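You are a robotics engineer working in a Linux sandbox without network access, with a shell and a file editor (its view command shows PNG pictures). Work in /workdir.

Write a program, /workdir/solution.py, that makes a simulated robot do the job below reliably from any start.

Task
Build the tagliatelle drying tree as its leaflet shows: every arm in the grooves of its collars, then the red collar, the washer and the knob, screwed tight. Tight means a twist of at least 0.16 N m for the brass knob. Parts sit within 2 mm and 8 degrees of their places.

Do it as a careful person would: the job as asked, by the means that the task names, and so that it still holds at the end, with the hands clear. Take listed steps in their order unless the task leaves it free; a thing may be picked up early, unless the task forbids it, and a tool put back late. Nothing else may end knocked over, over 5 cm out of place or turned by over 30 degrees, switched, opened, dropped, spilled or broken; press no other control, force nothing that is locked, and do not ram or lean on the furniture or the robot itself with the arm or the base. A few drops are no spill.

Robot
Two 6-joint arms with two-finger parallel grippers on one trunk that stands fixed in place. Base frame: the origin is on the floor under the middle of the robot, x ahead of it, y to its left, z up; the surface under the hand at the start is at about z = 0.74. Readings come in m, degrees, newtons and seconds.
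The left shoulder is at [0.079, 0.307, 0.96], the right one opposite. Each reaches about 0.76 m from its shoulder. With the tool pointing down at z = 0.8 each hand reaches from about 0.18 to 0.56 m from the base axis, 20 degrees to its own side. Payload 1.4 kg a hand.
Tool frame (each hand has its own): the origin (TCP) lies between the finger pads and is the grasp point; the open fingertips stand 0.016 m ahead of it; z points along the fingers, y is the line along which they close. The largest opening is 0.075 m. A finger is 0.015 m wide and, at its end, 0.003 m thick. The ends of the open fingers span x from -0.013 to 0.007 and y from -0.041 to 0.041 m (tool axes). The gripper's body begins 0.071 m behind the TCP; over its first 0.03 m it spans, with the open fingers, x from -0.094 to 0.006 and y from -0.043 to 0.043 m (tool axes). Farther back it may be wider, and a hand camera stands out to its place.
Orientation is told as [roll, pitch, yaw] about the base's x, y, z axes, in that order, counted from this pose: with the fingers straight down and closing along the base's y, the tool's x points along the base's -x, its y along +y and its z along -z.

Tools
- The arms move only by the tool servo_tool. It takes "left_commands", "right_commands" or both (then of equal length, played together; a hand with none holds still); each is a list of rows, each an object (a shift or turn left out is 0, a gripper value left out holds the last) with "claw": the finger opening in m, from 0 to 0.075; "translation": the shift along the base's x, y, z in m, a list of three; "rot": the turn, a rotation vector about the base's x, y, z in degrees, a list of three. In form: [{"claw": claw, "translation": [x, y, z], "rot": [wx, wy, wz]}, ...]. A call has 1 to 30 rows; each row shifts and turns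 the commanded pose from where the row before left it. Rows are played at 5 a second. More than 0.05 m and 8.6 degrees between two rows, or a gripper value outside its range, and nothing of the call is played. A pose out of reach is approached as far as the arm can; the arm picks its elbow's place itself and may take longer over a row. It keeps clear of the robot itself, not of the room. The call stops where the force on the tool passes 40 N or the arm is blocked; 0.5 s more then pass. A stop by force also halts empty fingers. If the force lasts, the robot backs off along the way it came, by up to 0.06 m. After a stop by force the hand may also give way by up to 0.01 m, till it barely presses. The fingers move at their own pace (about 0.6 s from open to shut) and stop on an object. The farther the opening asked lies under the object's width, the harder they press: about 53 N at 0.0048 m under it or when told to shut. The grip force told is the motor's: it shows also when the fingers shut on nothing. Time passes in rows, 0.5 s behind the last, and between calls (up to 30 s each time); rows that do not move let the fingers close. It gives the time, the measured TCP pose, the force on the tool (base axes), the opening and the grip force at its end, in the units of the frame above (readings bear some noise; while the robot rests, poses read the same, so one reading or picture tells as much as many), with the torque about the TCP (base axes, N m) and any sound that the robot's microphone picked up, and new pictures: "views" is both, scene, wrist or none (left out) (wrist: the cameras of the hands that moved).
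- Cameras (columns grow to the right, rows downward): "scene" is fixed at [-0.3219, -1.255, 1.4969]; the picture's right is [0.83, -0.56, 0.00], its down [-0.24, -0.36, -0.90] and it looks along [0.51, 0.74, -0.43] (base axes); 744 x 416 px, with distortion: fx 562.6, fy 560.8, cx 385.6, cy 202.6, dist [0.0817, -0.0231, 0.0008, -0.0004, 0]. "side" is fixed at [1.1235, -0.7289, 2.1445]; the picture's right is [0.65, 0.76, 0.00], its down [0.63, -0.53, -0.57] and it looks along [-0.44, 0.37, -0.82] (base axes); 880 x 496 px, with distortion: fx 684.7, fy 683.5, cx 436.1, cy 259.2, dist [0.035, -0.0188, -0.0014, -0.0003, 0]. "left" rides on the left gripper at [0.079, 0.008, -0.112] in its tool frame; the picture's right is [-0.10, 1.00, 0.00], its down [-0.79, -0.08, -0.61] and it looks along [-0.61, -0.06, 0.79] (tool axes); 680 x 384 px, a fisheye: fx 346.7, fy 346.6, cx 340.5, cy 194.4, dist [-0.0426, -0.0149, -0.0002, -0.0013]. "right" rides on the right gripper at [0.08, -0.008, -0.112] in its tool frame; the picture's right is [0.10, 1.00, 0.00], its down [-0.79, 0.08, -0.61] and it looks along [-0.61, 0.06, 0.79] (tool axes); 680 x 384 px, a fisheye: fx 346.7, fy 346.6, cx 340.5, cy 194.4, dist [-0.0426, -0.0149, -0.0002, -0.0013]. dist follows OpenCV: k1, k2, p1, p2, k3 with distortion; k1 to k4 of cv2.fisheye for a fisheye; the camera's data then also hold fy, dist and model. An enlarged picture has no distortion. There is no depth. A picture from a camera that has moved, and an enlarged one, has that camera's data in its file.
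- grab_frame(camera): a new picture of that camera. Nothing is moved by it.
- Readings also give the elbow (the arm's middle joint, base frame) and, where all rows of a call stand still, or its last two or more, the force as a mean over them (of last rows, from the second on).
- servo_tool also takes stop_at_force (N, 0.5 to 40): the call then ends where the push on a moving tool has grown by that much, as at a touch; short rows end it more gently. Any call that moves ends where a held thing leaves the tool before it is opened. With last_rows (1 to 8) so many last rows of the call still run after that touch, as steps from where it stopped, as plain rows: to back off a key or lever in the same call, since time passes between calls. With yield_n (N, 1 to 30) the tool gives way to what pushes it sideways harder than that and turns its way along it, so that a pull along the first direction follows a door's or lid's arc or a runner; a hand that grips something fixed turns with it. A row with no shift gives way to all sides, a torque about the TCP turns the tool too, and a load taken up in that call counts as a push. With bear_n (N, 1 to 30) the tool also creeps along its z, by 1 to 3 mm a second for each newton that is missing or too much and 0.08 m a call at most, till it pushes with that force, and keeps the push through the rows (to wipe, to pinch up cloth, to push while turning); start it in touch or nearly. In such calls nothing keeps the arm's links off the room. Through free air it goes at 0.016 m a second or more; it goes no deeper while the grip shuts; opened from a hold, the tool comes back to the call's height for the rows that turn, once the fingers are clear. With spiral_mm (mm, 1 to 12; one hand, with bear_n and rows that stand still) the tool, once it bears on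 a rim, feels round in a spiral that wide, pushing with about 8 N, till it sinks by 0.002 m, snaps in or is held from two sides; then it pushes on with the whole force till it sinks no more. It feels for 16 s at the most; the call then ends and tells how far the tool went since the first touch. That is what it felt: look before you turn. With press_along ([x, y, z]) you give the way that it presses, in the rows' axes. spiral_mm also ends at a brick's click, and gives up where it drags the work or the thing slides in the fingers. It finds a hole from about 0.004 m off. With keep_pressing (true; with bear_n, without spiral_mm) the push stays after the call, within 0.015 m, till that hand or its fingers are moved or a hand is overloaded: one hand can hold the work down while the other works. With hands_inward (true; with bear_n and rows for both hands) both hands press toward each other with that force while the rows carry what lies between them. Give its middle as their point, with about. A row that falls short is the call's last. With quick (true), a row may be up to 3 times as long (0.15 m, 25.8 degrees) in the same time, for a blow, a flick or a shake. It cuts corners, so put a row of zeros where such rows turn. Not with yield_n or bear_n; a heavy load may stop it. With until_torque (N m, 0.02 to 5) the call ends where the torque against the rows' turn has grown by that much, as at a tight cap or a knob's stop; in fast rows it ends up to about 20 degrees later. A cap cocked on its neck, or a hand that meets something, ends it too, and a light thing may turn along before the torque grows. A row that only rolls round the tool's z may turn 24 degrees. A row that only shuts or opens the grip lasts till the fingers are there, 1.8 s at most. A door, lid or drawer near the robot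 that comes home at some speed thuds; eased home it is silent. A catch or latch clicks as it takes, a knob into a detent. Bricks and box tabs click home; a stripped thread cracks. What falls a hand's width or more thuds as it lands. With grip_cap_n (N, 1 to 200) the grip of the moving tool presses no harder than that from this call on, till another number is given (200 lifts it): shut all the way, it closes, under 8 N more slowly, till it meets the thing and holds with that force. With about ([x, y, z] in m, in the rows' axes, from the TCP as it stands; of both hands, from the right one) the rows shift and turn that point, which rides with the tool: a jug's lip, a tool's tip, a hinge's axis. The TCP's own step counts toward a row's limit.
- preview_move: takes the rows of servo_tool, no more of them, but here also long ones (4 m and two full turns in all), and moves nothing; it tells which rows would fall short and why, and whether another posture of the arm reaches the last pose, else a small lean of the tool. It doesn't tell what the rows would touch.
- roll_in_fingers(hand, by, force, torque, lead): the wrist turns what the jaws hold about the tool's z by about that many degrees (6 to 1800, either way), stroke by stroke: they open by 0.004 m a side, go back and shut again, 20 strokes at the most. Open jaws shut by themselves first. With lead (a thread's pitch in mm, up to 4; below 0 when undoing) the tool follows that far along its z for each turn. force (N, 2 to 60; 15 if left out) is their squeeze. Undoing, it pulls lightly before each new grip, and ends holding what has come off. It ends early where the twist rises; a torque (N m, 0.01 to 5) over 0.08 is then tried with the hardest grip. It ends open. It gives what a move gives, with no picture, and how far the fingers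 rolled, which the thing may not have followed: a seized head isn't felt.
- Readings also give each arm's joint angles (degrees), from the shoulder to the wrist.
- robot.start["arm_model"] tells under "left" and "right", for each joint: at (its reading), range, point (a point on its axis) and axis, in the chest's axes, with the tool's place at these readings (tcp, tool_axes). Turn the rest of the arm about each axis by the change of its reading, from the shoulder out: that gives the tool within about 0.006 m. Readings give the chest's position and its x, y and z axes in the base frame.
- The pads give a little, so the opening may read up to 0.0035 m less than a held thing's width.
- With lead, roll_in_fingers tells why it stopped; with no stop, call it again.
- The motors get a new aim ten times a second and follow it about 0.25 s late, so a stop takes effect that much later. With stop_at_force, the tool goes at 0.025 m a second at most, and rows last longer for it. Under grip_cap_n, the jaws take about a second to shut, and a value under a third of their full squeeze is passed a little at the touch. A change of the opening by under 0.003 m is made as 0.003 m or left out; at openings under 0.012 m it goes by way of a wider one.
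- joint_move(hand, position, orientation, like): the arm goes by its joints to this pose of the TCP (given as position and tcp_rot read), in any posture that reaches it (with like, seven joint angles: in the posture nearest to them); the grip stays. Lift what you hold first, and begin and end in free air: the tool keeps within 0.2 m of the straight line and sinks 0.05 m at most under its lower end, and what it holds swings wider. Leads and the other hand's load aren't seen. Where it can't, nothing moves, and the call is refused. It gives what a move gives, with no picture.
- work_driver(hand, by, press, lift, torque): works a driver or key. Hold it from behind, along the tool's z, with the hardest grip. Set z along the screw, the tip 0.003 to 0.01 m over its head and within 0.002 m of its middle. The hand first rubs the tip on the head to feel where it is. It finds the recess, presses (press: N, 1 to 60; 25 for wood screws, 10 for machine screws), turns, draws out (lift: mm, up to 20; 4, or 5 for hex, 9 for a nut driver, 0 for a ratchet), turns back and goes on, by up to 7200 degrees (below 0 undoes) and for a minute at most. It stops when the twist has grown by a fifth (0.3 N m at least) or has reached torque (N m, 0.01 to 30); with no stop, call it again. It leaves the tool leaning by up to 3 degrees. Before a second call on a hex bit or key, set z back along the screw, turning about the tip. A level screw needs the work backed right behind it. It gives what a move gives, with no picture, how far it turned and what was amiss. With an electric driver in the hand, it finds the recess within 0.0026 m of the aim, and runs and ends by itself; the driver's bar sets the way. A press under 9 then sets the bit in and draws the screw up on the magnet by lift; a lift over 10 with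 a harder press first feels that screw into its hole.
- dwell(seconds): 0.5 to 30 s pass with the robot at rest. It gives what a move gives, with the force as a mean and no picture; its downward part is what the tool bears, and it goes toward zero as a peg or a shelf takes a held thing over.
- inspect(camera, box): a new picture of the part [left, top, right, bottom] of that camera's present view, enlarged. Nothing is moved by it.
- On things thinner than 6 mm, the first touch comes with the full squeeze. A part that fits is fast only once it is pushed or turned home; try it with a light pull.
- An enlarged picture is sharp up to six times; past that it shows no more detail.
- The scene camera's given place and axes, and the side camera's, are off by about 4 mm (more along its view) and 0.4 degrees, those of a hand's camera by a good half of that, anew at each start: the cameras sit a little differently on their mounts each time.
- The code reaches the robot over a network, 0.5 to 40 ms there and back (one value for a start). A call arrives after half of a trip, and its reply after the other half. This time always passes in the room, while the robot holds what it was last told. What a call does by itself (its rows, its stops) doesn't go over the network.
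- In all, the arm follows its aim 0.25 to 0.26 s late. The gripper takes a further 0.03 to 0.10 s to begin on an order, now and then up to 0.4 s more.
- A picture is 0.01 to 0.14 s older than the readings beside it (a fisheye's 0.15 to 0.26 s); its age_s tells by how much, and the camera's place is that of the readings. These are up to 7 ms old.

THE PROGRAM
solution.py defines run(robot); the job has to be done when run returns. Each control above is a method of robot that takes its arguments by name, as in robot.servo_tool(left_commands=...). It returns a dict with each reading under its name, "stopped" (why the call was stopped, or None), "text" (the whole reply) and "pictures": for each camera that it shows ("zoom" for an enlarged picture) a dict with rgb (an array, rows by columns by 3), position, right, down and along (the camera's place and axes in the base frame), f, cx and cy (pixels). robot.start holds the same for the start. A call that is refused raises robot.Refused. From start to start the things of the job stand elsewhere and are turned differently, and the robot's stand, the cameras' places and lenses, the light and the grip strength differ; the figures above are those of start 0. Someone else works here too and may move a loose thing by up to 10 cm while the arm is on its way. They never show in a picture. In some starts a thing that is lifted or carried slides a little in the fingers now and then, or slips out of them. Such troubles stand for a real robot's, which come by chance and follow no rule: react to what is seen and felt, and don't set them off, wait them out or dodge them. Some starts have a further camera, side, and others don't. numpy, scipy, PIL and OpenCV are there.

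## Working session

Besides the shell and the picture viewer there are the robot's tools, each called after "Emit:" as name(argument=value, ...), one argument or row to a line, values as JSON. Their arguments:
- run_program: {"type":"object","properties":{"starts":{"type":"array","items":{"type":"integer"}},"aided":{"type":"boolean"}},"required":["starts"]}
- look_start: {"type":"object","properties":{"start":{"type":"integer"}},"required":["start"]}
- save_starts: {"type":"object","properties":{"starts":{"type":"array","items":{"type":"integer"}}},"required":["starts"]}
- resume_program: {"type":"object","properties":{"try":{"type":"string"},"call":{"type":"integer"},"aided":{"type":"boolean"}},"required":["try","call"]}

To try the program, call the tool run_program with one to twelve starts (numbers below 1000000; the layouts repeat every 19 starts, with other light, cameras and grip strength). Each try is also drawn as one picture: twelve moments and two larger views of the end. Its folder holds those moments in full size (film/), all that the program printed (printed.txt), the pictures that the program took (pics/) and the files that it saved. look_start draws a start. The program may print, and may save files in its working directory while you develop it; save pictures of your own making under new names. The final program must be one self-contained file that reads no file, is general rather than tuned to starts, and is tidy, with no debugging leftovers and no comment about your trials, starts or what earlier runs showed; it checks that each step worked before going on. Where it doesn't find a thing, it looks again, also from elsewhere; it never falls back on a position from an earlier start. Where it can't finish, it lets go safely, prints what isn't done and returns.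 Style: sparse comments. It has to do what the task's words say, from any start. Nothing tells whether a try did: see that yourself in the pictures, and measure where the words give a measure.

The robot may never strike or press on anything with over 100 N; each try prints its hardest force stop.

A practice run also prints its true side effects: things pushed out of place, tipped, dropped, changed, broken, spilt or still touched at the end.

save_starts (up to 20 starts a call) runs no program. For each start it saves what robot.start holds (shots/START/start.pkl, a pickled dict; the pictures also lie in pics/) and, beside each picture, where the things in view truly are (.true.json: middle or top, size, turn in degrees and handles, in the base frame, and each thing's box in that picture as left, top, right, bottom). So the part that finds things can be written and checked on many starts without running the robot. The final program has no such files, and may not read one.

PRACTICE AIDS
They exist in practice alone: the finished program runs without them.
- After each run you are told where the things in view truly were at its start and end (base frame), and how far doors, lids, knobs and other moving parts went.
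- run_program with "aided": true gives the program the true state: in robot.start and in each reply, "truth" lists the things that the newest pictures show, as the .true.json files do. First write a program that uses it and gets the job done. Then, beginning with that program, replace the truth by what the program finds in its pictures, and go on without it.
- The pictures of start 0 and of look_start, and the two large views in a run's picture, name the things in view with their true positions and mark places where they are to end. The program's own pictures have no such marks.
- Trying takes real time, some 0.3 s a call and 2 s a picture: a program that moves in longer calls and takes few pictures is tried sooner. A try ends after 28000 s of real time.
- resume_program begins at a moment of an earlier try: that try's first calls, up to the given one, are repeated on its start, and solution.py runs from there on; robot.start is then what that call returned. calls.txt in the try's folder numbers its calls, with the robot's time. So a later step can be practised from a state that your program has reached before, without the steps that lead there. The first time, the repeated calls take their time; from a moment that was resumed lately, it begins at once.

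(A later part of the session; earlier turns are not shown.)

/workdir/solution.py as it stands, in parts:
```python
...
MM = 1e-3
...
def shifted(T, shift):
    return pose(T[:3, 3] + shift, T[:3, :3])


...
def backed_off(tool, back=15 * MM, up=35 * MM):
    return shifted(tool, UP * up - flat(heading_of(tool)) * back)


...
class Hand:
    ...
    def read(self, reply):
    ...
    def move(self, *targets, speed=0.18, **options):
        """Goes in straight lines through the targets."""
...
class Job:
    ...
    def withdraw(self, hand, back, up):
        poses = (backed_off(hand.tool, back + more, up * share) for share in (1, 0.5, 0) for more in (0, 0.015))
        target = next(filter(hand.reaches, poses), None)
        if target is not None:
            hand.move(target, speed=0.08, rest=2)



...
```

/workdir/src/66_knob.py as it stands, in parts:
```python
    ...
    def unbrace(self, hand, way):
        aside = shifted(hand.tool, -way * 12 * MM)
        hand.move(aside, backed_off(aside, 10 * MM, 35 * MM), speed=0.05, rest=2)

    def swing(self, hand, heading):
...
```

```bash
cd /workdir && cp -r src src_old9 && python3 - <<'E'
p='src/66_knob.py'
s=open(p).read()
old='''        aside = shifted(hand.tool, -way * 12 * MM)
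        hand.move(aside, backed_off(aside, 10 * MM, 35 * MM), speed=0.05, rest=2)
'''
new='''        hand.move(shifted(hand.tool, -way * 12 * MM), speed=0.05)
        self.withdraw(hand, 10 * MM, 35 * MM)
'''
assert s.count(old)==1
open(p,'w').write(s.replace(old,new))
E
python3 w/final.py v && cp solution.py w/final_3.py && md5sum solution.py && diff w/final_2.py solution.py; grep -n "say(\|snap(\|truth\|checkpoint\|open(" solution.py; grep -n "def park" -A22 solution.py
```

```text
undefined []
unused ['__init__', '_']
2102 lines; 0 over 120
a65e6d3ee6a51c3649d7c86254b5a9e9  solution.py
1043c1043
<                 T = shifted(seen.T, ray * drop * (abs(drop) < 10 * MM))
---
>                 T = shifted(seen.T, ray * drop * (drop < 10 * MM))
1938,1939c1938,1939
<         aside = shifted(hand.tool, -way * 12 * MM)
<         hand.move(aside, backed_off(aside, 10 * MM, 35 * MM), speed=0.05, rest=2)
---
>         hand.move(shifted(hand.tool, -way * 12 * MM), speed=0.05)
>         self.withdraw(hand, 10 * MM, 35 * MM)
1947c1947
<         hand.settle(poses[-1], 2.2 * MM, 2 * DEG, 2)
---
>         hand.settle(poses[-1], 2.2 * MM, 2 * DEG, 4)
2011c2011
<         dragged = self.arm_turn(helper, level) < -4.5 * DEG
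---
>         dragged = self.arm_turn(helper, level) < -3 * DEG
1193:    def park(self, hand):
1194-        self.go_to_lookout(hand, LOOKOUTS[0])
1195-        hand.regain_aim()
1196-
1197-    def survey(self, hand):
1198-        """Renews what is known of the loose things in the hand's view. Returns those seen."""
1199-        view, others = hand.look(), self.tree.shapes()
1200-        layout, seen = Layout(view, others), []
1201-        for kind in [TRAY, *dict.fromkeys(STEPS[self.tree.level:])]:
1202-            found = [thing for thing in layout.find(kind, self.floor, kind in self.dropped)
1203-                     if min(length((thing.place - h.shoulder)[:2]) for h in self.hands) < 0.71]
1204-            gone = lambda old: (view.clear(apply(old.T, kind.cloud[::7]), others).mean() > 0.8
1205-                                or any(thing.covers(old.place) for thing in found))
1206-            self.things = [old for old in self.things if old.kind is not kind or not gone(old)] + found
1207-            seen += found
1208-        return seen
1209-
1210-    # ------------------------------------------------------------ getting ready
1211-
1212-    def calibrate(self, hand):
1213-        side = np.sign(hand.shoulder[1])
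1214-        fingers = []
1215-
```

Emit:
run_program(
  starts=[210,211,212,213,214,215,216,217,218,219,220,222],
  aided=false,
)

```text
start 210: the program ran to its end; ended at 1534 s after 780 calls; force stops 0; side effects: none; picture: runs/052_start210/film.png
truly, at the start (base frame, m): marble tree foot middle [0.473, -0.089, 0.876], turned 173.0 degrees; drying arm middle [0.537, 0.307, 0.761], turned 1.0 degrees; drying arm middle [0.538, 0.259, 0.761], turned 1.0 degrees; drying arm middle [0.539, 0.211, 0.761], turned 1.0 degrees; drying arm middle [0.54, 0.164, 0.761], turned 1.0 degrees; drying arm middle [0.541, 0.116, 0.761], turned 1.0 degrees; drying arm middle [0.541, 0.068, 0.761], turned 1.0 degrees; grooved collar middle [0.596, -0.333, 0.756], turned 49.0 degrees; grooved collar middle [0.67, -0.453, 0.751], turned 15.0 degrees; grooved collar middle [0.44, -0.255, 0.756], turned 93.0 degrees; grooved collar middle [0.51, -0.329, 0.756], turned -15.0 degrees; grooved collar middle [0.494, -0.393, 0.756], turned 7.0 degrees; red top collar middle [0.535, -0.246, 0.752], turned 21.0 degrees; wide washer middle [0.438, -0.33, 0.755], turned -90.0 degrees; brass knob middle [0.487, -0.501, 0.751], turned -52.0 degrees; collar tray middle [0.51, -0.329, 0.748], turned -90.0 degrees
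truly, at the end (base frame, m): marble tree foot middle [0.473, -0.089, 0.876], turned 173.0 degrees; drying arm middle [0.474, -0.089, 0.981], turned -35.0 degrees; drying arm middle [0.474, -0.089, 0.957], turned -64.0 degrees; drying arm middle [0.473, -0.089, 0.933], turned -97.0 degrees; drying arm middle [0.474, -0.089, 0.91], turned 53.0 degrees; drying arm middle [0.474, -0.089, 0.886], turned 24.0 degrees; drying arm middle [0.474, -0.089, 0.862], turned -6.0 degrees; grooved collar middle [0.473, -0.089, 0.921], turned 68.0 degrees; grooved collar middle [0.474, -0.089, 0.969], turned 131.0 degrees; grooved collar middle [0.474, -0.089, 0.874], turned -171.0 degrees; grooved collar middle [0.474, -0.089, 0.898], turned 39.0 degrees; grooved collar middle [0.473, -0.089, 0.945], turned 99.0 degrees; red top collar middle [0.474, -0.089, 0.99], turned -37.0 degrees; wide washer middle [0.474, -0.089, 0.998], turned -62.0 degrees; brass knob middle [0.473, -0.089, 1.01], turned 94.0 degrees; collar tray middle [0.509, -0.329, 0.748], turned -90.0 degrees
The tree is built; its knob took a twist of 0.43 N m.

start 211: the program ran to its end; ended at 2170 s after 1056 calls; force stops 0; side effects: none; picture: runs/052_start211/film.png
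truly, at the start (base frame, m): marble tree foot middle [0.596, -0.029, 0.876], turned -75.0 degrees; drying arm middle [0.579, 0.362, 0.761], turned -1.0 degrees; drying arm middle [0.579, 0.314, 0.761], turned -1.0 degrees; drying arm middle [0.578, 0.266, 0.761], turned -1.0 degrees; drying arm middle [0.577, 0.218, 0.761], turned -1.0 degrees; drying arm middle [0.576, 0.17, 0.761], turned -1.0 degrees; drying arm middle [0.575, 0.122, 0.761], turned -1.0 degrees; grooved collar middle [0.746, -0.387, 0.751], turned -8.0 degrees; grooved collar middle [0.54, -0.477, 0.751], turned 14.0 degrees; grooved collar middle [0.511, -0.202, 0.756], turned 70.0 degrees; grooved collar middle [0.565, -0.285, 0.756], turned -15.0 degrees; grooved collar middle [0.565, -0.353, 0.756], turned -60.0 degrees; red top collar middle [0.637, -0.217, 0.752], turned -70.0 degrees; wide washer middle [0.493, -0.285, 0.755], turned -90.0 degrees; brass knob middle [0.433, -0.362, 0.754], turned 173.0 degrees; collar tray middle [0.565, -0.285, 0.748], turned -90.0 degrees
truly, at the end (base frame, m): marble tree foot middle [0.596, -0.029, 0.876], turned -75.0 degrees; drying arm middle [0.595, -0.03, 0.957], turned 45.0 degrees; drying arm middle [0.596, -0.029, 0.933], turned 15.0 degrees; drying arm middle [0.596, -0.029, 0.909], turned -15.0 degrees; drying arm middle [0.596, -0.03, 0.886], turned -44.0 degrees; drying arm middle [0.596, -0.03, 0.862], turned -75.0 degrees; drying arm middle [0.595, -0.029, 0.981], turned 76.0 degrees; grooved collar middle [0.596, -0.029, 0.921], turned 0.0 degrees; grooved collar middle [0.595, -0.03, 0.969], turned 60.0 degrees; grooved collar middle [0.595, -0.029, 0.874], turned 120.0 degrees; grooved collar middle [0.596, -0.03, 0.898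], turned -30.0 degrees; grooved collar middle [0.596, -0.029, 0.945], turned 30.0 degrees; red top collar middle [0.595, -0.029, 0.99], turned -103.0 degrees; wide washer middle [0.595, -0.029, 0.998], turned -66.0 degrees; brass knob middle [0.596, -0.029, 1.012], turned 95.0 degrees; collar tray middle [0.565, -0.284, 0.748], turned -90.0 degrees
Not finished: the arms cannot be braced. Not yet in place: knob.

start 212: the program ran to its end; ended at 1778 s after 902 calls; force stops 0; side effects: none; picture: runs/052_start212/film.png
truly, at the start (base frame, m): marble tree foot middle [0.567, -0.12, 0.876], turned 91.0 degrees; drying arm middle [0.477, 0.259, 0.761], turned 0.0 degrees; drying arm middle [0.477, 0.211, 0.761], turned 0.0 degrees; drying arm middle [0.476, 0.163, 0.761], turned 0.0 degrees; drying arm middle [0.476, 0.115, 0.761], turned 0.0 degrees; drying arm middle [0.476, 0.067, 0.761], turned 0.0 degrees; drying arm middle [0.475, 0.019, 0.761], turned 0.0 degrees; grooved collar middle [0.613, -0.419, 0.751], turned 158.0 degrees; grooved collar middle [0.542, -0.54, 0.751], turned 100.0 degrees; grooved collar middle [0.394, -0.311, 0.756], turned -94.0 degrees; grooved collar middle [0.45, -0.371, 0.756], turned -20.0 degrees; grooved collar middle [0.443, -0.439, 0.756], turned -65.0 degrees; red top collar middle [0.528, -0.31, 0.752], turned -75.0 degrees; wide washer middle [0.378, -0.364, 0.755], turned -95.0 degrees; brass knob middle [0.372, -0.426, 0.756], turned -95.0 degrees; collar tray middle [0.45, -0.371, 0.748], turned -95.0 degrees
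truly, at the end (base frame, m): marble tree foot middle [0.449, -0.124, 0.876], turned 96.0 degrees; drying arm middle [0.449, -0.124, 0.981], turned 69.0 degrees; drying arm middle [0.449, -0.124, 0.957], turned 36.0 degrees; drying arm middle [0.449, -0.124, 0.933], turned 4.0 degrees; drying arm middle [0.449, -0.125, 0.862], turned -84.0 degrees; drying arm middle [0.449, -0.124, 0.91], turned -23.0 degrees; drying arm middle [0.449, -0.124, 0.886], turned -53.0 degrees; grooved collar middle [0.449, -0.124, 0.969], turned -128.0 degrees; grooved collar middle [0.449, -0.124, 0.945], turned -160.0 degrees; grooved collar middle [0.449, -0.123, 0.874], turned -69.0 degrees; grooved collar middle [0.449, -0.124, 0.898], turned -38.0 degrees; grooved collar middle [0.449, -0.124, 0.921], turned -9.0 degrees; red top collar middle [0.449, -0.124, 0.99], turned -111.0 degrees; wide washer middle [0.448, -0.124, 0.998], turned -57.0 degrees; brass knob middle [0.449, -0.124, 1.01], turned 41.0 degrees; collar tray middle [0.45, -0.372, 0.748], turned -95.0 degrees
The tree is built; its knob took a twist of 0.28 N m.

start 213: the program ran to its end; ended at 1625 s after 890 calls; force stops 0; side effects: none; picture: runs/052_start213/film.png
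truly, at the start (base frame, m): marble tree foot middle [0.512, -0.004, 0.876], turned -178.0 degrees; drying arm middle [0.552, 0.421, 0.761], turned 1.0 degrees; drying arm middle [0.554, 0.373, 0.761], turned 1.0 degrees; drying arm middle [0.555, 0.325, 0.761], turned 1.0 degrees; drying arm middle [0.556, 0.278, 0.761], turned 1.0 degrees; drying arm middle [0.557, 0.23, 0.761], turned 1.0 degrees; drying arm middle [0.558, 0.182, 0.761], turned 1.0 degrees; grooved collar middle [0.692, -0.23, 0.751], turned 116.0 degrees; grooved collar middle [0.69, -0.358, 0.751], turned -165.0 degrees; grooved collar middle [0.572, -0.209, 0.756], turned 179.0 degrees; grooved collar middle [0.501, -0.265, 0.756], turned -10.0 degrees; grooved collar middle [0.507, -0.333, 0.756], turned -55.0 degrees; red top collar middle [0.416, -0.211, 0.752], turned 129.0 degrees; wide washer middle [0.429, -0.272, 0.755], turned -85.0 degrees; brass knob middle [0.407, -0.326, 0.756], turned 93.0 degrees; collar tray middle [0.501, -0.265, 0.748], turned -85.0 degrees
truly, at the end (base frame, m): marble tree foot middle [0.513, -0.004, 0.876], turned -178.0 degrees; drying arm middle [0.513, -0.005, 0.981], turned -25.0 degrees; drying arm middle [0.513, -0.004, 0.958], turned -55.0 degrees; drying arm middle [0.513, -0.004, 0.91], turned 63.0 degrees; drying arm middle [0.513, -0.004, 0.934], turned -88.0 degrees; drying arm middle [0.512, -0.004, 0.886], turned 33.0 degrees; drying arm middle [0.513, -0.004, 0.862], turned 2.0 degrees; grooved collar middle [0.513, -0.004, 0.898], turned -132.0 degrees; grooved collar middle [0.513, -0.005, 0.97], turned -40.0 degrees; grooved collar middle [0.513, -0.004, 0.874], turned -163.0 degrees; grooved collar middle [0.513, -0.004, 0.946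], turned -72.0 degrees; grooved collar middle [0.513, -0.004, 0.922], turned -103.0 degrees; red top collar middle [0.513, -0.004, 0.99], turned 154.0 degrees; wide washer middle [0.513, -0.004, 0.998], turned -57.0 degrees; brass knob middle [0.513, -0.004, 1.01], turned -123.0 degrees; collar tray middle [0.501, -0.265, 0.748], turned -85.0 degrees
The tree is built; its knob took a twist of 0.57 N m.

start 214: the program ran to its end; ended at 1609 s after 802 calls; force stops 0; side effects: none; picture: runs/052_start214/film.png
truly, at the start (base frame, m): marble tree foot middle [0.586, 0.01, 0.876], turned -64.0 degrees; drying arm middle [0.533, 0.423, 0.761], turned 1.0 degrees; drying arm middle [0.534, 0.375, 0.761], turned 1.0 degrees; drying arm middle [0.535, 0.327, 0.761], turned 1.0 degrees; drying arm middle [0.535, 0.279, 0.761], turned 1.0 degrees; drying arm middle [0.536, 0.231, 0.761], turned 1.0 degrees; drying arm middle [0.537, 0.183, 0.761], turned 1.0 degrees; grooved collar middle [0.687, -0.223, 0.751], turned -176.0 degrees; grooved collar middle [0.682, -0.315, 0.751], turned -136.0 degrees; grooved collar middle [0.515, -0.167, 0.756], turned -110.0 degrees; grooved collar middle [0.515, -0.235, 0.756], turned -15.0 degrees; grooved collar middle [0.432, -0.185, 0.756], turned -176.0 degrees; red top collar middle [0.587, -0.167, 0.752], turned -70.0 degrees; wide washer middle [0.443, -0.235, 0.755], turned -90.0 degrees; brass knob middle [0.423, -0.279, 0.756], turned 170.0 degrees; collar tray middle [0.515, -0.235, 0.748], turned -90.0 degrees
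truly, at the end (base frame, m): marble tree foot middle [0.496, -0.022, 0.876], turned -66.0 degrees; drying arm middle [0.497, -0.021, 0.981], turned 82.0 degrees; drying arm middle [0.497, -0.022, 0.957], turned 50.0 degrees; drying arm middle [0.497, -0.022, 0.934], turned 22.0 degrees; drying arm middle [0.497, -0.022, 0.91], turned -7.0 degrees; drying arm middle [0.497, -0.022, 0.886], turned -37.0 degrees; drying arm middle [0.496, -0.022, 0.862], turned -67.0 degrees; grooved collar middle [0.497, -0.022, 0.946], turned -144.0 degrees; grooved collar middle [0.497, -0.022, 0.969], turned -114.0 degrees; grooved collar middle [0.496, -0.021, 0.874], turned -52.0 degrees; grooved collar middle [0.497, -0.022, 0.922], turned 8.0 degrees; grooved collar middle [0.496, -0.022, 0.898], turned 158.0 degrees; red top collar middle [0.496, -0.022, 0.99], turned -98.0 degrees; wide washer middle [0.496, -0.022, 0.998], turned -91.0 degrees; brass knob middle [0.496, -0.022, 1.01], turned -136.0 degrees; drying arm tray middle [0.535, 0.303, 0.748], turned -89.0 degrees
The tree is built; its knob took a twist of 0.25 N m.

start 215: the program ran to its end; ended at 1610 s after 841 calls; force stops 0; side effects: none; picture: runs/052_start215/film.png
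truly, at the start (base frame, m): marble tree foot middle [0.607, 0.057, 0.876], turned -101.0 degrees; drying arm middle [0.546, 0.461, 0.761], turned 3.0 degrees; drying arm middle [0.549, 0.413, 0.761], turned 3.0 degrees; drying arm middle [0.551, 0.366, 0.761], turned 3.0 degrees; drying arm middle [0.554, 0.318, 0.761], turned 3.0 degrees; drying arm middle [0.556, 0.27, 0.761], turned 3.0 degrees; drying arm middle [0.559, 0.222, 0.761], turned 3.0 degrees; grooved collar middle [0.683, -0.176, 0.751], turned 85.0 degrees; grooved collar middle [0.71, -0.264, 0.751], turned 12.0 degrees; grooved collar middle [0.452, -0.132, 0.756], turned 113.0 degrees; grooved collar middle [0.51, -0.202, 0.756], turned -14.0 degrees; grooved collar middle [0.511, -0.27, 0.756], turned -59.0 degrees; red top collar middle [0.581, -0.172, 0.752], turned 137.0 degrees; wide washer middle [0.438, -0.203, 0.755], turned -89.0 degrees; brass knob middle [0.439, -0.265, 0.756], turned -89.0 degrees; collar tray middle [0.51, -0.202, 0.748], turned -89.0 degrees
truly, at the end (base frame, m): marble tree foot middle [0.473, 0.015, 0.876], turned -90.0 degrees; drying arm middle [0.473, 0.015, 0.981], turned 59.0 degrees; drying arm middle [0.473, 0.015, 0.957], turned 29.0 degrees; drying arm middle [0.473, 0.014, 0.909], turned -30.0 degrees; drying arm middle [0.473, 0.015, 0.933], turned -1.0 degrees; drying arm middle [0.473, 0.014, 0.886], turned -61.0 degrees; drying arm middle [0.473, 0.014, 0.862], turned -90.0 degrees; grooved collar middle [0.473, 0.015, 0.969], turned 43.0 degrees; grooved collar middle [0.473, 0.015, 0.945], turned 14.0 degrees; grooved collar middle [0.473, 0.015, 0.874], turned 105.0 degrees; grooved collar middle [0.473, 0.014, 0.898], turned -45.0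 degrees; grooved collar middle [0.473, 0.014, 0.921], turned -15.0 degrees; red top collar middle [0.473, 0.014, 0.99], turned 58.0 degrees; wide washer middle [0.473, 0.014, 0.998], turned -78.0 degrees; brass knob middle [0.473, 0.015, 1.01], turned 52.0 degrees; drying arm tray middle [0.553, 0.342, 0.748], turned -87.0 degrees
The tree is built; its knob took a twist of 0.37 N m.

start 216: the program ran to its end; ended at 1720 s after 872 calls; force stops 0; side effects: none; picture: runs/052_start216/film.png
truly, at the start (base frame, m): marble tree foot middle [0.505, -0.078, 0.876], turned -95.0 degrees; drying arm middle [0.44, 0.32, 0.761], turned 0.0 degrees; drying arm middle [0.44, 0.272, 0.761], turned 0.0 degrees; drying arm middle [0.44, 0.224, 0.761], turned 0.0 degrees; drying arm middle [0.44, 0.176, 0.761], turned 0.0 degrees; drying arm middle [0.44, 0.128, 0.761], turned 0.0 degrees; drying arm middle [0.44, 0.08, 0.761], turned 0.0 degrees; grooved collar middle [0.419, -0.489, 0.751], turned 134.0 degrees; grooved collar middle [0.584, -0.439, 0.751], turned -112.0 degrees; grooved collar middle [0.396, -0.246, 0.756], turned -105.0 degrees; grooved collar middle [0.329, -0.386, 0.756], turned 132.0 degrees; grooved collar middle [0.408, -0.382, 0.756], turned -55.0 degrees; red top collar middle [0.468, -0.24, 0.752], turned -65.0 degrees; wide washer middle [0.33, -0.321, 0.755], turned -85.0 degrees; brass knob middle [0.309, -0.244, 0.756], turned 126.0 degrees; collar tray middle [0.402, -0.314, 0.748], turned -85.0 degrees
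truly, at the end (base frame, m): marble tree foot middle [0.505, -0.078, 0.876], turned -95.0 degrees; drying arm middle [0.505, -0.078, 0.981], turned 53.0 degrees; drying arm middle [0.505, -0.078, 0.957], turned 22.0 degrees; drying arm middle [0.505, -0.078, 0.933], turned -8.0 degrees; drying arm middle [0.506, -0.079, 0.91], turned -37.0 degrees; drying arm middle [0.506, -0.079, 0.862], turned -95.0 degrees; drying arm middle [0.506, -0.078, 0.886], turned -65.0 degrees; grooved collar middle [0.505, -0.078, 0.945], turned -173.0 degrees; grooved collar middle [0.505, -0.078, 0.969], turned -142.0 degrees; grooved collar middle [0.506, -0.079, 0.874], turned -80.0 degrees; grooved collar middle [0.505, -0.078, 0.921], turned 158.0 degrees; grooved collar middle [0.506, -0.079, 0.898], turned -50.0 degrees; red top collar middle [0.504, -0.078, 0.99], turned -128.0 degrees; wide washer middle [0.505, -0.078, 0.998], turned -46.0 degrees; brass knob middle [0.505, -0.078, 1.01], turned -71.0 degrees; collar tray middle [0.402, -0.314, 0.748], turned -85.0 degrees
The tree is built; its knob took a twist of 0.31 N m.

start 217: the program ran to its end; ended at 1546 s after 760 calls; force stops 0; side effects: none; picture: runs/052_start217/film.png
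truly, at the start (base frame, m): marble tree foot middle [0.469, -0.033, 0.876], turned -112.0 degrees; drying arm middle [0.484, 0.375, 0.761], turned 1.0 degrees; drying arm middle [0.484, 0.327, 0.761], turned 1.0 degrees; drying arm middle [0.485, 0.279, 0.761], turned 1.0 degrees; drying arm middle [0.486, 0.231, 0.761], turned 1.0 degrees; drying arm middle [0.486, 0.183, 0.761], turned 1.0 degrees; drying arm middle [0.487, 0.135, 0.761], turned 1.0 degrees; grooved collar middle [0.656, -0.273, 0.751], turned -84.0 degrees; grooved collar middle [0.628, -0.444, 0.751], turned -74.0 degrees; grooved collar middle [0.412, -0.207, 0.756], turned -97.0 degrees; grooved collar middle [0.465, -0.285, 0.756], turned -15.0 degrees; grooved collar middle [0.465, -0.353, 0.756], turned -60.0 degrees; red top collar middle [0.537, -0.217, 0.752], turned -70.0 degrees; wide washer middle [0.393, -0.285, 0.755], turned -90.0 degrees; brass knob middle [0.393, -0.347, 0.756], turned -90.0 degrees; collar tray middle [0.465, -0.285, 0.748], turned -90.0 degrees
truly, at the end (base frame, m): marble tree foot middle [0.469, -0.033, 0.876], turned -112.0 degrees; drying arm middle [0.469, -0.033, 0.981], turned 38.0 degrees; drying arm middle [0.47, -0.033, 0.957], turned 6.0 degrees; drying arm middle [0.47, -0.033, 0.933], turned -24.0 degrees; drying arm middle [0.469, -0.033, 0.886], turned -82.0 degrees; drying arm middle [0.47, -0.033, 0.91], turned -53.0 degrees; drying arm middle [0.47, -0.033, 0.862], turned -113.0 degrees; grooved collar middle [0.469, -0.033, 0.969], turned 22.0 degrees; grooved collar middle [0.47, -0.033, 0.945], turned -9.0 degrees; grooved collar middle [0.47, -0.033, 0.874], turned -97.0 degrees; grooved collar middle [0.469, -0.032, 0.898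], turned -67.0 degrees; grooved collar middle [0.47, -0.033, 0.921], turned -37.0 degrees; red top collar middle [0.469, -0.033, 0.99], turned -142.0 degrees; wide washer middle [0.469, -0.033, 0.998], turned -65.0 degrees; brass knob middle [0.469, -0.033, 1.01], turned 43.0 degrees; collar tray middle [0.465, -0.285, 0.748], turned -90.0 degrees
The tree is built; its knob took a twist of 0.32 N m.

start 218: the program ran to its end; ended at 1623 s after 835 calls; force stops 0; side effects: none; picture: runs/052_start218/film.png
truly, at the start (base frame, m): marble tree foot middle [0.494, -0.072, 0.876], turned 15.0 degrees; drying arm middle [0.54, 0.32, 0.761], turned 0.0 degrees; drying arm middle [0.54, 0.272, 0.761], turned 0.0 degrees; drying arm middle [0.54, 0.224, 0.761], turned 0.0 degrees; drying arm middle [0.54, 0.176, 0.761], turned 0.0 degrees; drying arm middle [0.54, 0.128, 0.761], turned 0.0 degrees; drying arm middle [0.54, 0.08, 0.761], turned 0.0 degrees; grooved collar middle [0.69, -0.343, 0.751], turned 91.0 degrees; grooved collar middle [0.696, -0.479, 0.751], turned -143.0 degrees; grooved collar middle [0.514, -0.263, 0.756], turned -110.0 degrees; grooved collar middle [0.514, -0.331, 0.756], turned -15.0 degrees; grooved collar middle [0.515, -0.399, 0.756], turned -60.0 degrees; red top collar middle [0.603, -0.298, 0.752], turned 151.0 degrees; wide washer middle [0.442, -0.332, 0.755], turned -90.0 degrees; brass knob middle [0.413, -0.273, 0.756], turned 25.0 degrees; collar tray middle [0.514, -0.331, 0.748], turned -90.0 degrees
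truly, at the end (base frame, m): marble tree foot middle [0.494, -0.072, 0.876], turned 15.0 degrees; drying arm middle [0.494, -0.072, 0.981], turned -13.0 degrees; drying arm middle [0.494, -0.072, 0.957], turned -42.0 degrees; drying arm middle [0.494, -0.072, 0.933], turned -75.0 degrees; drying arm middle [0.494, -0.071, 0.91], turned 74.0 degrees; drying arm middle [0.495, -0.071, 0.886], turned 44.0 degrees; drying arm middle [0.494, -0.071, 0.862], turned 14.0 degrees; grooved collar middle [0.494, -0.072, 0.969], turned 153.0 degrees; grooved collar middle [0.494, -0.072, 0.945], turned -59.0 degrees; grooved collar middle [0.494, -0.071, 0.874], turned -151.0 degrees; grooved collar middle [0.494, -0.071, 0.898], turned 60.0 degrees; grooved collar middle [0.494, -0.071, 0.921], turned -91.0 degrees; red top collar middle [0.494, -0.072, 0.99], turned 167.0 degrees; wide washer middle [0.494, -0.072, 0.998], turned -61.0 degrees; brass knob middle [0.494, -0.072, 1.01], turned 138.0 degrees; collar tray middle [0.514, -0.331, 0.748], turned -90.0 degrees
The tree is built; its knob took a twist of 0.30 N m.

start 219: the program ran to its end; ended at 1327 s after 613 calls; force stops 0; side effects: none; picture: runs/052_start219/film.png
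truly, at the start (base frame, m): marble tree foot middle [0.48, -0.012, 0.876], turned -96.0 degrees; drying arm middle [0.469, 0.373, 0.761], turned -1.0 degrees; drying arm middle [0.468, 0.325, 0.761], turned -1.0 degrees; drying arm middle [0.467, 0.277, 0.761], turned -1.0 degrees; drying arm middle [0.466, 0.229, 0.761], turned -1.0 degrees; drying arm middle [0.465, 0.181, 0.761], turned -1.0 degrees; drying arm middle [0.464, 0.133, 0.761], turned -1.0 degrees; grooved collar middle [0.618, -0.327, 0.751], turned -9.0 degrees; grooved collar middle [0.526, -0.366, 0.756], turned -42.0 degrees; grooved collar middle [0.459, -0.228, 0.756], turned -112.0 degrees; grooved collar middle [0.457, -0.295, 0.756], turned -17.0 degrees; grooved collar middle [0.454, -0.363, 0.756], turned -62.0 degrees; red top collar middle [0.535, -0.214, 0.752], turned 45.0 degrees; wide washer middle [0.385, -0.293, 0.755], turned -92.0 degrees; brass knob middle [0.388, -0.234, 0.756], turned 97.0 degrees; collar tray middle [0.457, -0.295, 0.748], turned -92.0 degrees
truly, at the end (base frame, m): marble tree foot middle [0.48, -0.012, 0.876], turned -96.0 degrees; drying arm middle [0.481, -0.012, 0.981], turned 55.0 degrees; drying arm middle [0.481, -0.011, 0.957], turned 25.0 degrees; drying arm middle [0.481, -0.012, 0.933], turned -6.0 degrees; drying arm middle [0.481, -0.012, 0.909], turned -36.0 degrees; drying arm middle [0.481, -0.012, 0.886], turned -66.0 degrees; drying arm middle [0.48, -0.012, 0.862], turned -96.0 degrees; grooved collar middle [0.481, -0.012, 0.921], turned -22.0 degrees; grooved collar middle [0.481, -0.012, 0.969], turned 39.0 degrees; grooved collar middle [0.481, -0.012, 0.874], turned -81.0 degrees; grooved collar middle [0.48, -0.012,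 0.898], turned -50.0 degrees; grooved collar middle [0.48, -0.012, 0.945], turned 10.0 degrees; red top collar middle [0.481, -0.012, 0.99], turned 55.0 degrees; wide washer middle [0.395, -0.287, 0.756], turned -178.0 degrees; brass knob middle [0.401, -0.239, 0.756], turned 99.0 degrees; collar tray middle [0.475, -0.311, 0.748], turned -88.0 degrees
Not finished: no washer was found. Not yet in place: washer, knob.

start 220: the program ran to its end; ended at 1818 s after 953 calls; force stops 0; side effects: none; picture: runs/052_start220/film.png
truly, at the start (base frame, m): marble tree foot middle [0.601, -0.052, 0.876], turned -81.0 degrees; drying arm middle [0.551, 0.372, 0.761], turned 0.0 degrees; drying arm middle [0.551, 0.324, 0.761], turned 0.0 degrees; drying arm middle [0.551, 0.276, 0.761], turned 0.0 degrees; drying arm middle [0.552, 0.228, 0.761], turned 0.0 degrees; drying arm middle [0.552, 0.18, 0.761], turned 0.0 degrees; drying arm middle [0.552, 0.132, 0.761], turned 0.0 degrees; grooved collar middle [0.544, -0.435, 0.751], turned -166.0 degrees; grooved collar middle [0.677, -0.397, 0.751], turned 38.0 degrees; grooved collar middle [0.408, -0.201, 0.756], turned 136.0 degrees; grooved collar middle [0.501, -0.28, 0.756], turned -15.0 degrees; grooved collar middle [0.501, -0.348, 0.756], turned -60.0 degrees; red top collar middle [0.573, -0.212, 0.752], turned -70.0 degrees; wide washer middle [0.429, -0.28, 0.755], turned -90.0 degrees; brass knob middle [0.418, -0.372, 0.756], turned 151.0 degrees; collar tray middle [0.501, -0.28, 0.748], turned -90.0 degrees
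truly, at the end (base frame, m): marble tree foot middle [0.518, -0.053, 0.876], turned -81.0 degrees; drying arm middle [0.518, -0.052, 0.981], turned 67.0 degrees; drying arm middle [0.518, -0.052, 0.957], turned 37.0 degrees; drying arm middle [0.518, -0.053, 0.934], turned 8.0 degrees; drying arm middle [0.518, -0.053, 0.91], turned -22.0 degrees; drying arm middle [0.517, -0.053, 0.886], turned -51.0 degrees; drying arm middle [0.518, -0.053, 0.862], turned -82.0 degrees; grooved collar middle [0.518, -0.052, 0.946], turned -158.0 degrees; grooved collar middle [0.518, -0.053, 0.969], turned 52.0 degrees; grooved collar middle [0.517, -0.053, 0.874], turned 114.0 degrees; grooved collar middle [0.517, -0.053, 0.898], turned -37.0 degrees; grooved collar middle [0.517, -0.053, 0.922], turned -6.0 degrees; red top collar middle [0.517, -0.053, 0.99], turned -114.0 degrees; wide washer middle [0.517, -0.053, 0.998], turned -73.0 degrees; brass knob middle [0.518, -0.053, 1.01], turned -133.0 degrees; collar tray middle [0.501, -0.281, 0.748], turned -90.0 degrees
The tree is built; its knob took a twist of 0.27 N m.

start 222: the program ran to its end; ended at 1662 s after 816 calls; force stops 0; side effects: none; picture: runs/052_start222/film.png
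truly, at the start (base frame, m): marble tree foot middle [0.55, -0.03, 0.876], turned -87.0 degrees; drying arm middle [0.537, 0.369, 0.761], turned 2.0 degrees; drying arm middle [0.538, 0.321, 0.761], turned 2.0 degrees; drying arm middle [0.539, 0.273, 0.761], turned 2.0 degrees; drying arm middle [0.541, 0.225, 0.761], turned 2.0 degrees; drying arm middle [0.542, 0.177, 0.761], turned 2.0 degrees; drying arm middle [0.544, 0.129, 0.761], turned 2.0 degrees; grooved collar middle [0.692, -0.384, 0.751], turned 103.0 degrees; grooved collar middle [0.704, -0.286, 0.751], turned -16.0 degrees; grooved collar middle [0.423, -0.202, 0.756], turned -35.0 degrees; grooved collar middle [0.5, -0.223, 0.756], turned -58.0 degrees; grooved collar middle [0.504, -0.327, 0.756], turned -113.0 degrees; red top collar middle [0.609, -0.205, 0.752], turned 40.0 degrees; wide washer middle [0.443, -0.285, 0.755], turned -90.0 degrees; brass knob middle [0.383, -0.272, 0.753], turned -23.0 degrees; collar tray middle [0.515, -0.285, 0.748], turned -90.0 degrees
truly, at the end (base frame, m): marble tree foot middle [0.515, -0.051, 0.876], turned -88.0 degrees; drying arm middle [0.514, -0.051, 0.981], turned 65.0 degrees; drying arm middle [0.514, -0.051, 0.957], turned 32.0 degrees; drying arm middle [0.515, -0.051, 0.909], turned -28.0 degrees; drying arm middle [0.514, -0.051, 0.933], turned 2.0 degrees; drying arm middle [0.515, -0.051, 0.886], turned -59.0 degrees; drying arm middle [0.514, -0.051, 0.862], turned -88.0 degrees; grooved collar middle [0.514, -0.051, 0.969], turned -131.0 degrees; grooved collar middle [0.515, -0.05, 0.921], turned -13.0 degrees; grooved collar middle [0.514, -0.051, 0.898], turned -44.0 degrees; grooved collar middle [0.514, -0.05, 0.874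], turned -73.0 degrees; grooved collar middle [0.514, -0.051, 0.945], turned -163.0 degrees; red top collar middle [0.514, -0.051, 0.99], turned 65.0 degrees; wide washer middle [0.514, -0.051, 0.998], turned -68.0 degrees; brass knob middle [0.515, -0.051, 1.01], turned 31.0 degrees; collar tray middle [0.516, -0.285, 0.748], turned -90.0 degrees
The tree is built; its knob took a twist of 0.30 N m.
```

```bash
cd /workdir && md5sum solution.py w/final_3.py && ls runs/052_start211 runs/052_start219 && cat w/t40.py && tail -60 runs/052_start219/calls.txt | cut -c1-220
```

```text
a65e6d3ee6a51c3649d7c86254b5a9e9  solution.py
a65e6d3ee6a51c3649d7c86254b5a9e9  w/final_3.py
runs/052_start211:
calls.txt
film
film.png
pics
printed.txt
solution.py

runs/052_start219:
calls.txt
film
film.png
pics
printed.txt
solution.py
import json,glob,sys,re,numpy as np
for d in sorted(sum((glob.glob(f'runs/{x}_start*') for x in sys.argv[1:]),[])):
    calls=[l.split() for l in open(d+'/calls.txt') if 'inspect' in l]
    fs=sorted(glob.glob(d+'/pics/*_zoom.json'))
    out=[]
    for f,c in zip(fs,calls):
        j=json.load(open(f))
        if abs(j['f']-428.6)<1e9: out.append((int(c[0]),float(c[1]),f.split('/')[-1][:3],j))
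    w=out[0][3]
    wide=[o for o in out if abs(o[3]['f']-w['f'])<.5 and abs(o[3]['cy']-w['cy'])<.5]
    print(d,len(fs),len(calls),len(wide))
    for n,t,k,j in wide:
        p=np.array(j['position']);a=np.array(j['along'])
        if 1.05<p[2]<1.11 and p[1]<-0.1 and p[0]<0.26 and n>45 and -0.62<a[2]<-0.28 and abs(p[1]+0.36)>0.06: print('   ',n,t,k,p.round(3),round(np.degrees(np.arctan2(a[1],a[0]))),round(a[2],2))
554 1174.2 s inspect
555 1177.3 s inspect
556 1178.5 s inspect
557 1182.6 s servo_tool
558 1182.6 s inspect
559 1186.2 s servo_tool
560 1186.2 s inspect
561 1190.7 s servo_tool
562 1190.7 s inspect
563 1192.0 s inspect
564 1196.8 s servo_tool
565 1196.8 s inspect
566 1203.1 s servo_tool
567 1208.5 s servo_tool
568 1208.6 s inspect
569 1215.5 s servo_tool
570 1215.5 s inspect
571 1219.6 s servo_tool
572 1219.6 s inspect
573 1223.1 s servo_tool
574 1223.2 s inspect
575 1227.9 s servo_tool
576 1227.9 s inspect
577 1229.6 s inspect
578 1234.1 s servo_tool
579 1234.2 s inspect
580 1240.7 s servo_tool
581 1240.7 s inspect
582 1247.9 s servo_tool
583 1248.0 s inspect
584 1253.1 s servo_tool
585 1253.1 s inspect
586 1255.8 s inspect
587 1256.9 s inspect
588 1260.9 s servo_tool
589 1261.0 s inspect
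590 1264.6 s servo_tool
591 1264.7 s inspect
592 1269.3 s servo_tool
593 1269.3 s inspect
594 1271.0 s inspect
595 1275.5 s servo_tool
596 1275.5 s inspect
597 1282.0 s servo_tool
598 1287.4 s servo_tool
599 1287.4 s inspect
600 1294.6 s servo_tool
601 1294.7 s inspect
602 1299.0 s servo_tool
603 1299.0 s inspect
604 1302.7 s servo_tool
605 1302.8 s inspect
606 1307.4 s servo_tool
607 1307.4 s inspect
608 1312.4 s servo_tool
609 1317.7 s servo_tool
610 1317.7 s inspect
611 1320.8 s servo_tool
612 1321.5 s servo_tool
613 1326.7 s servo_tool
```

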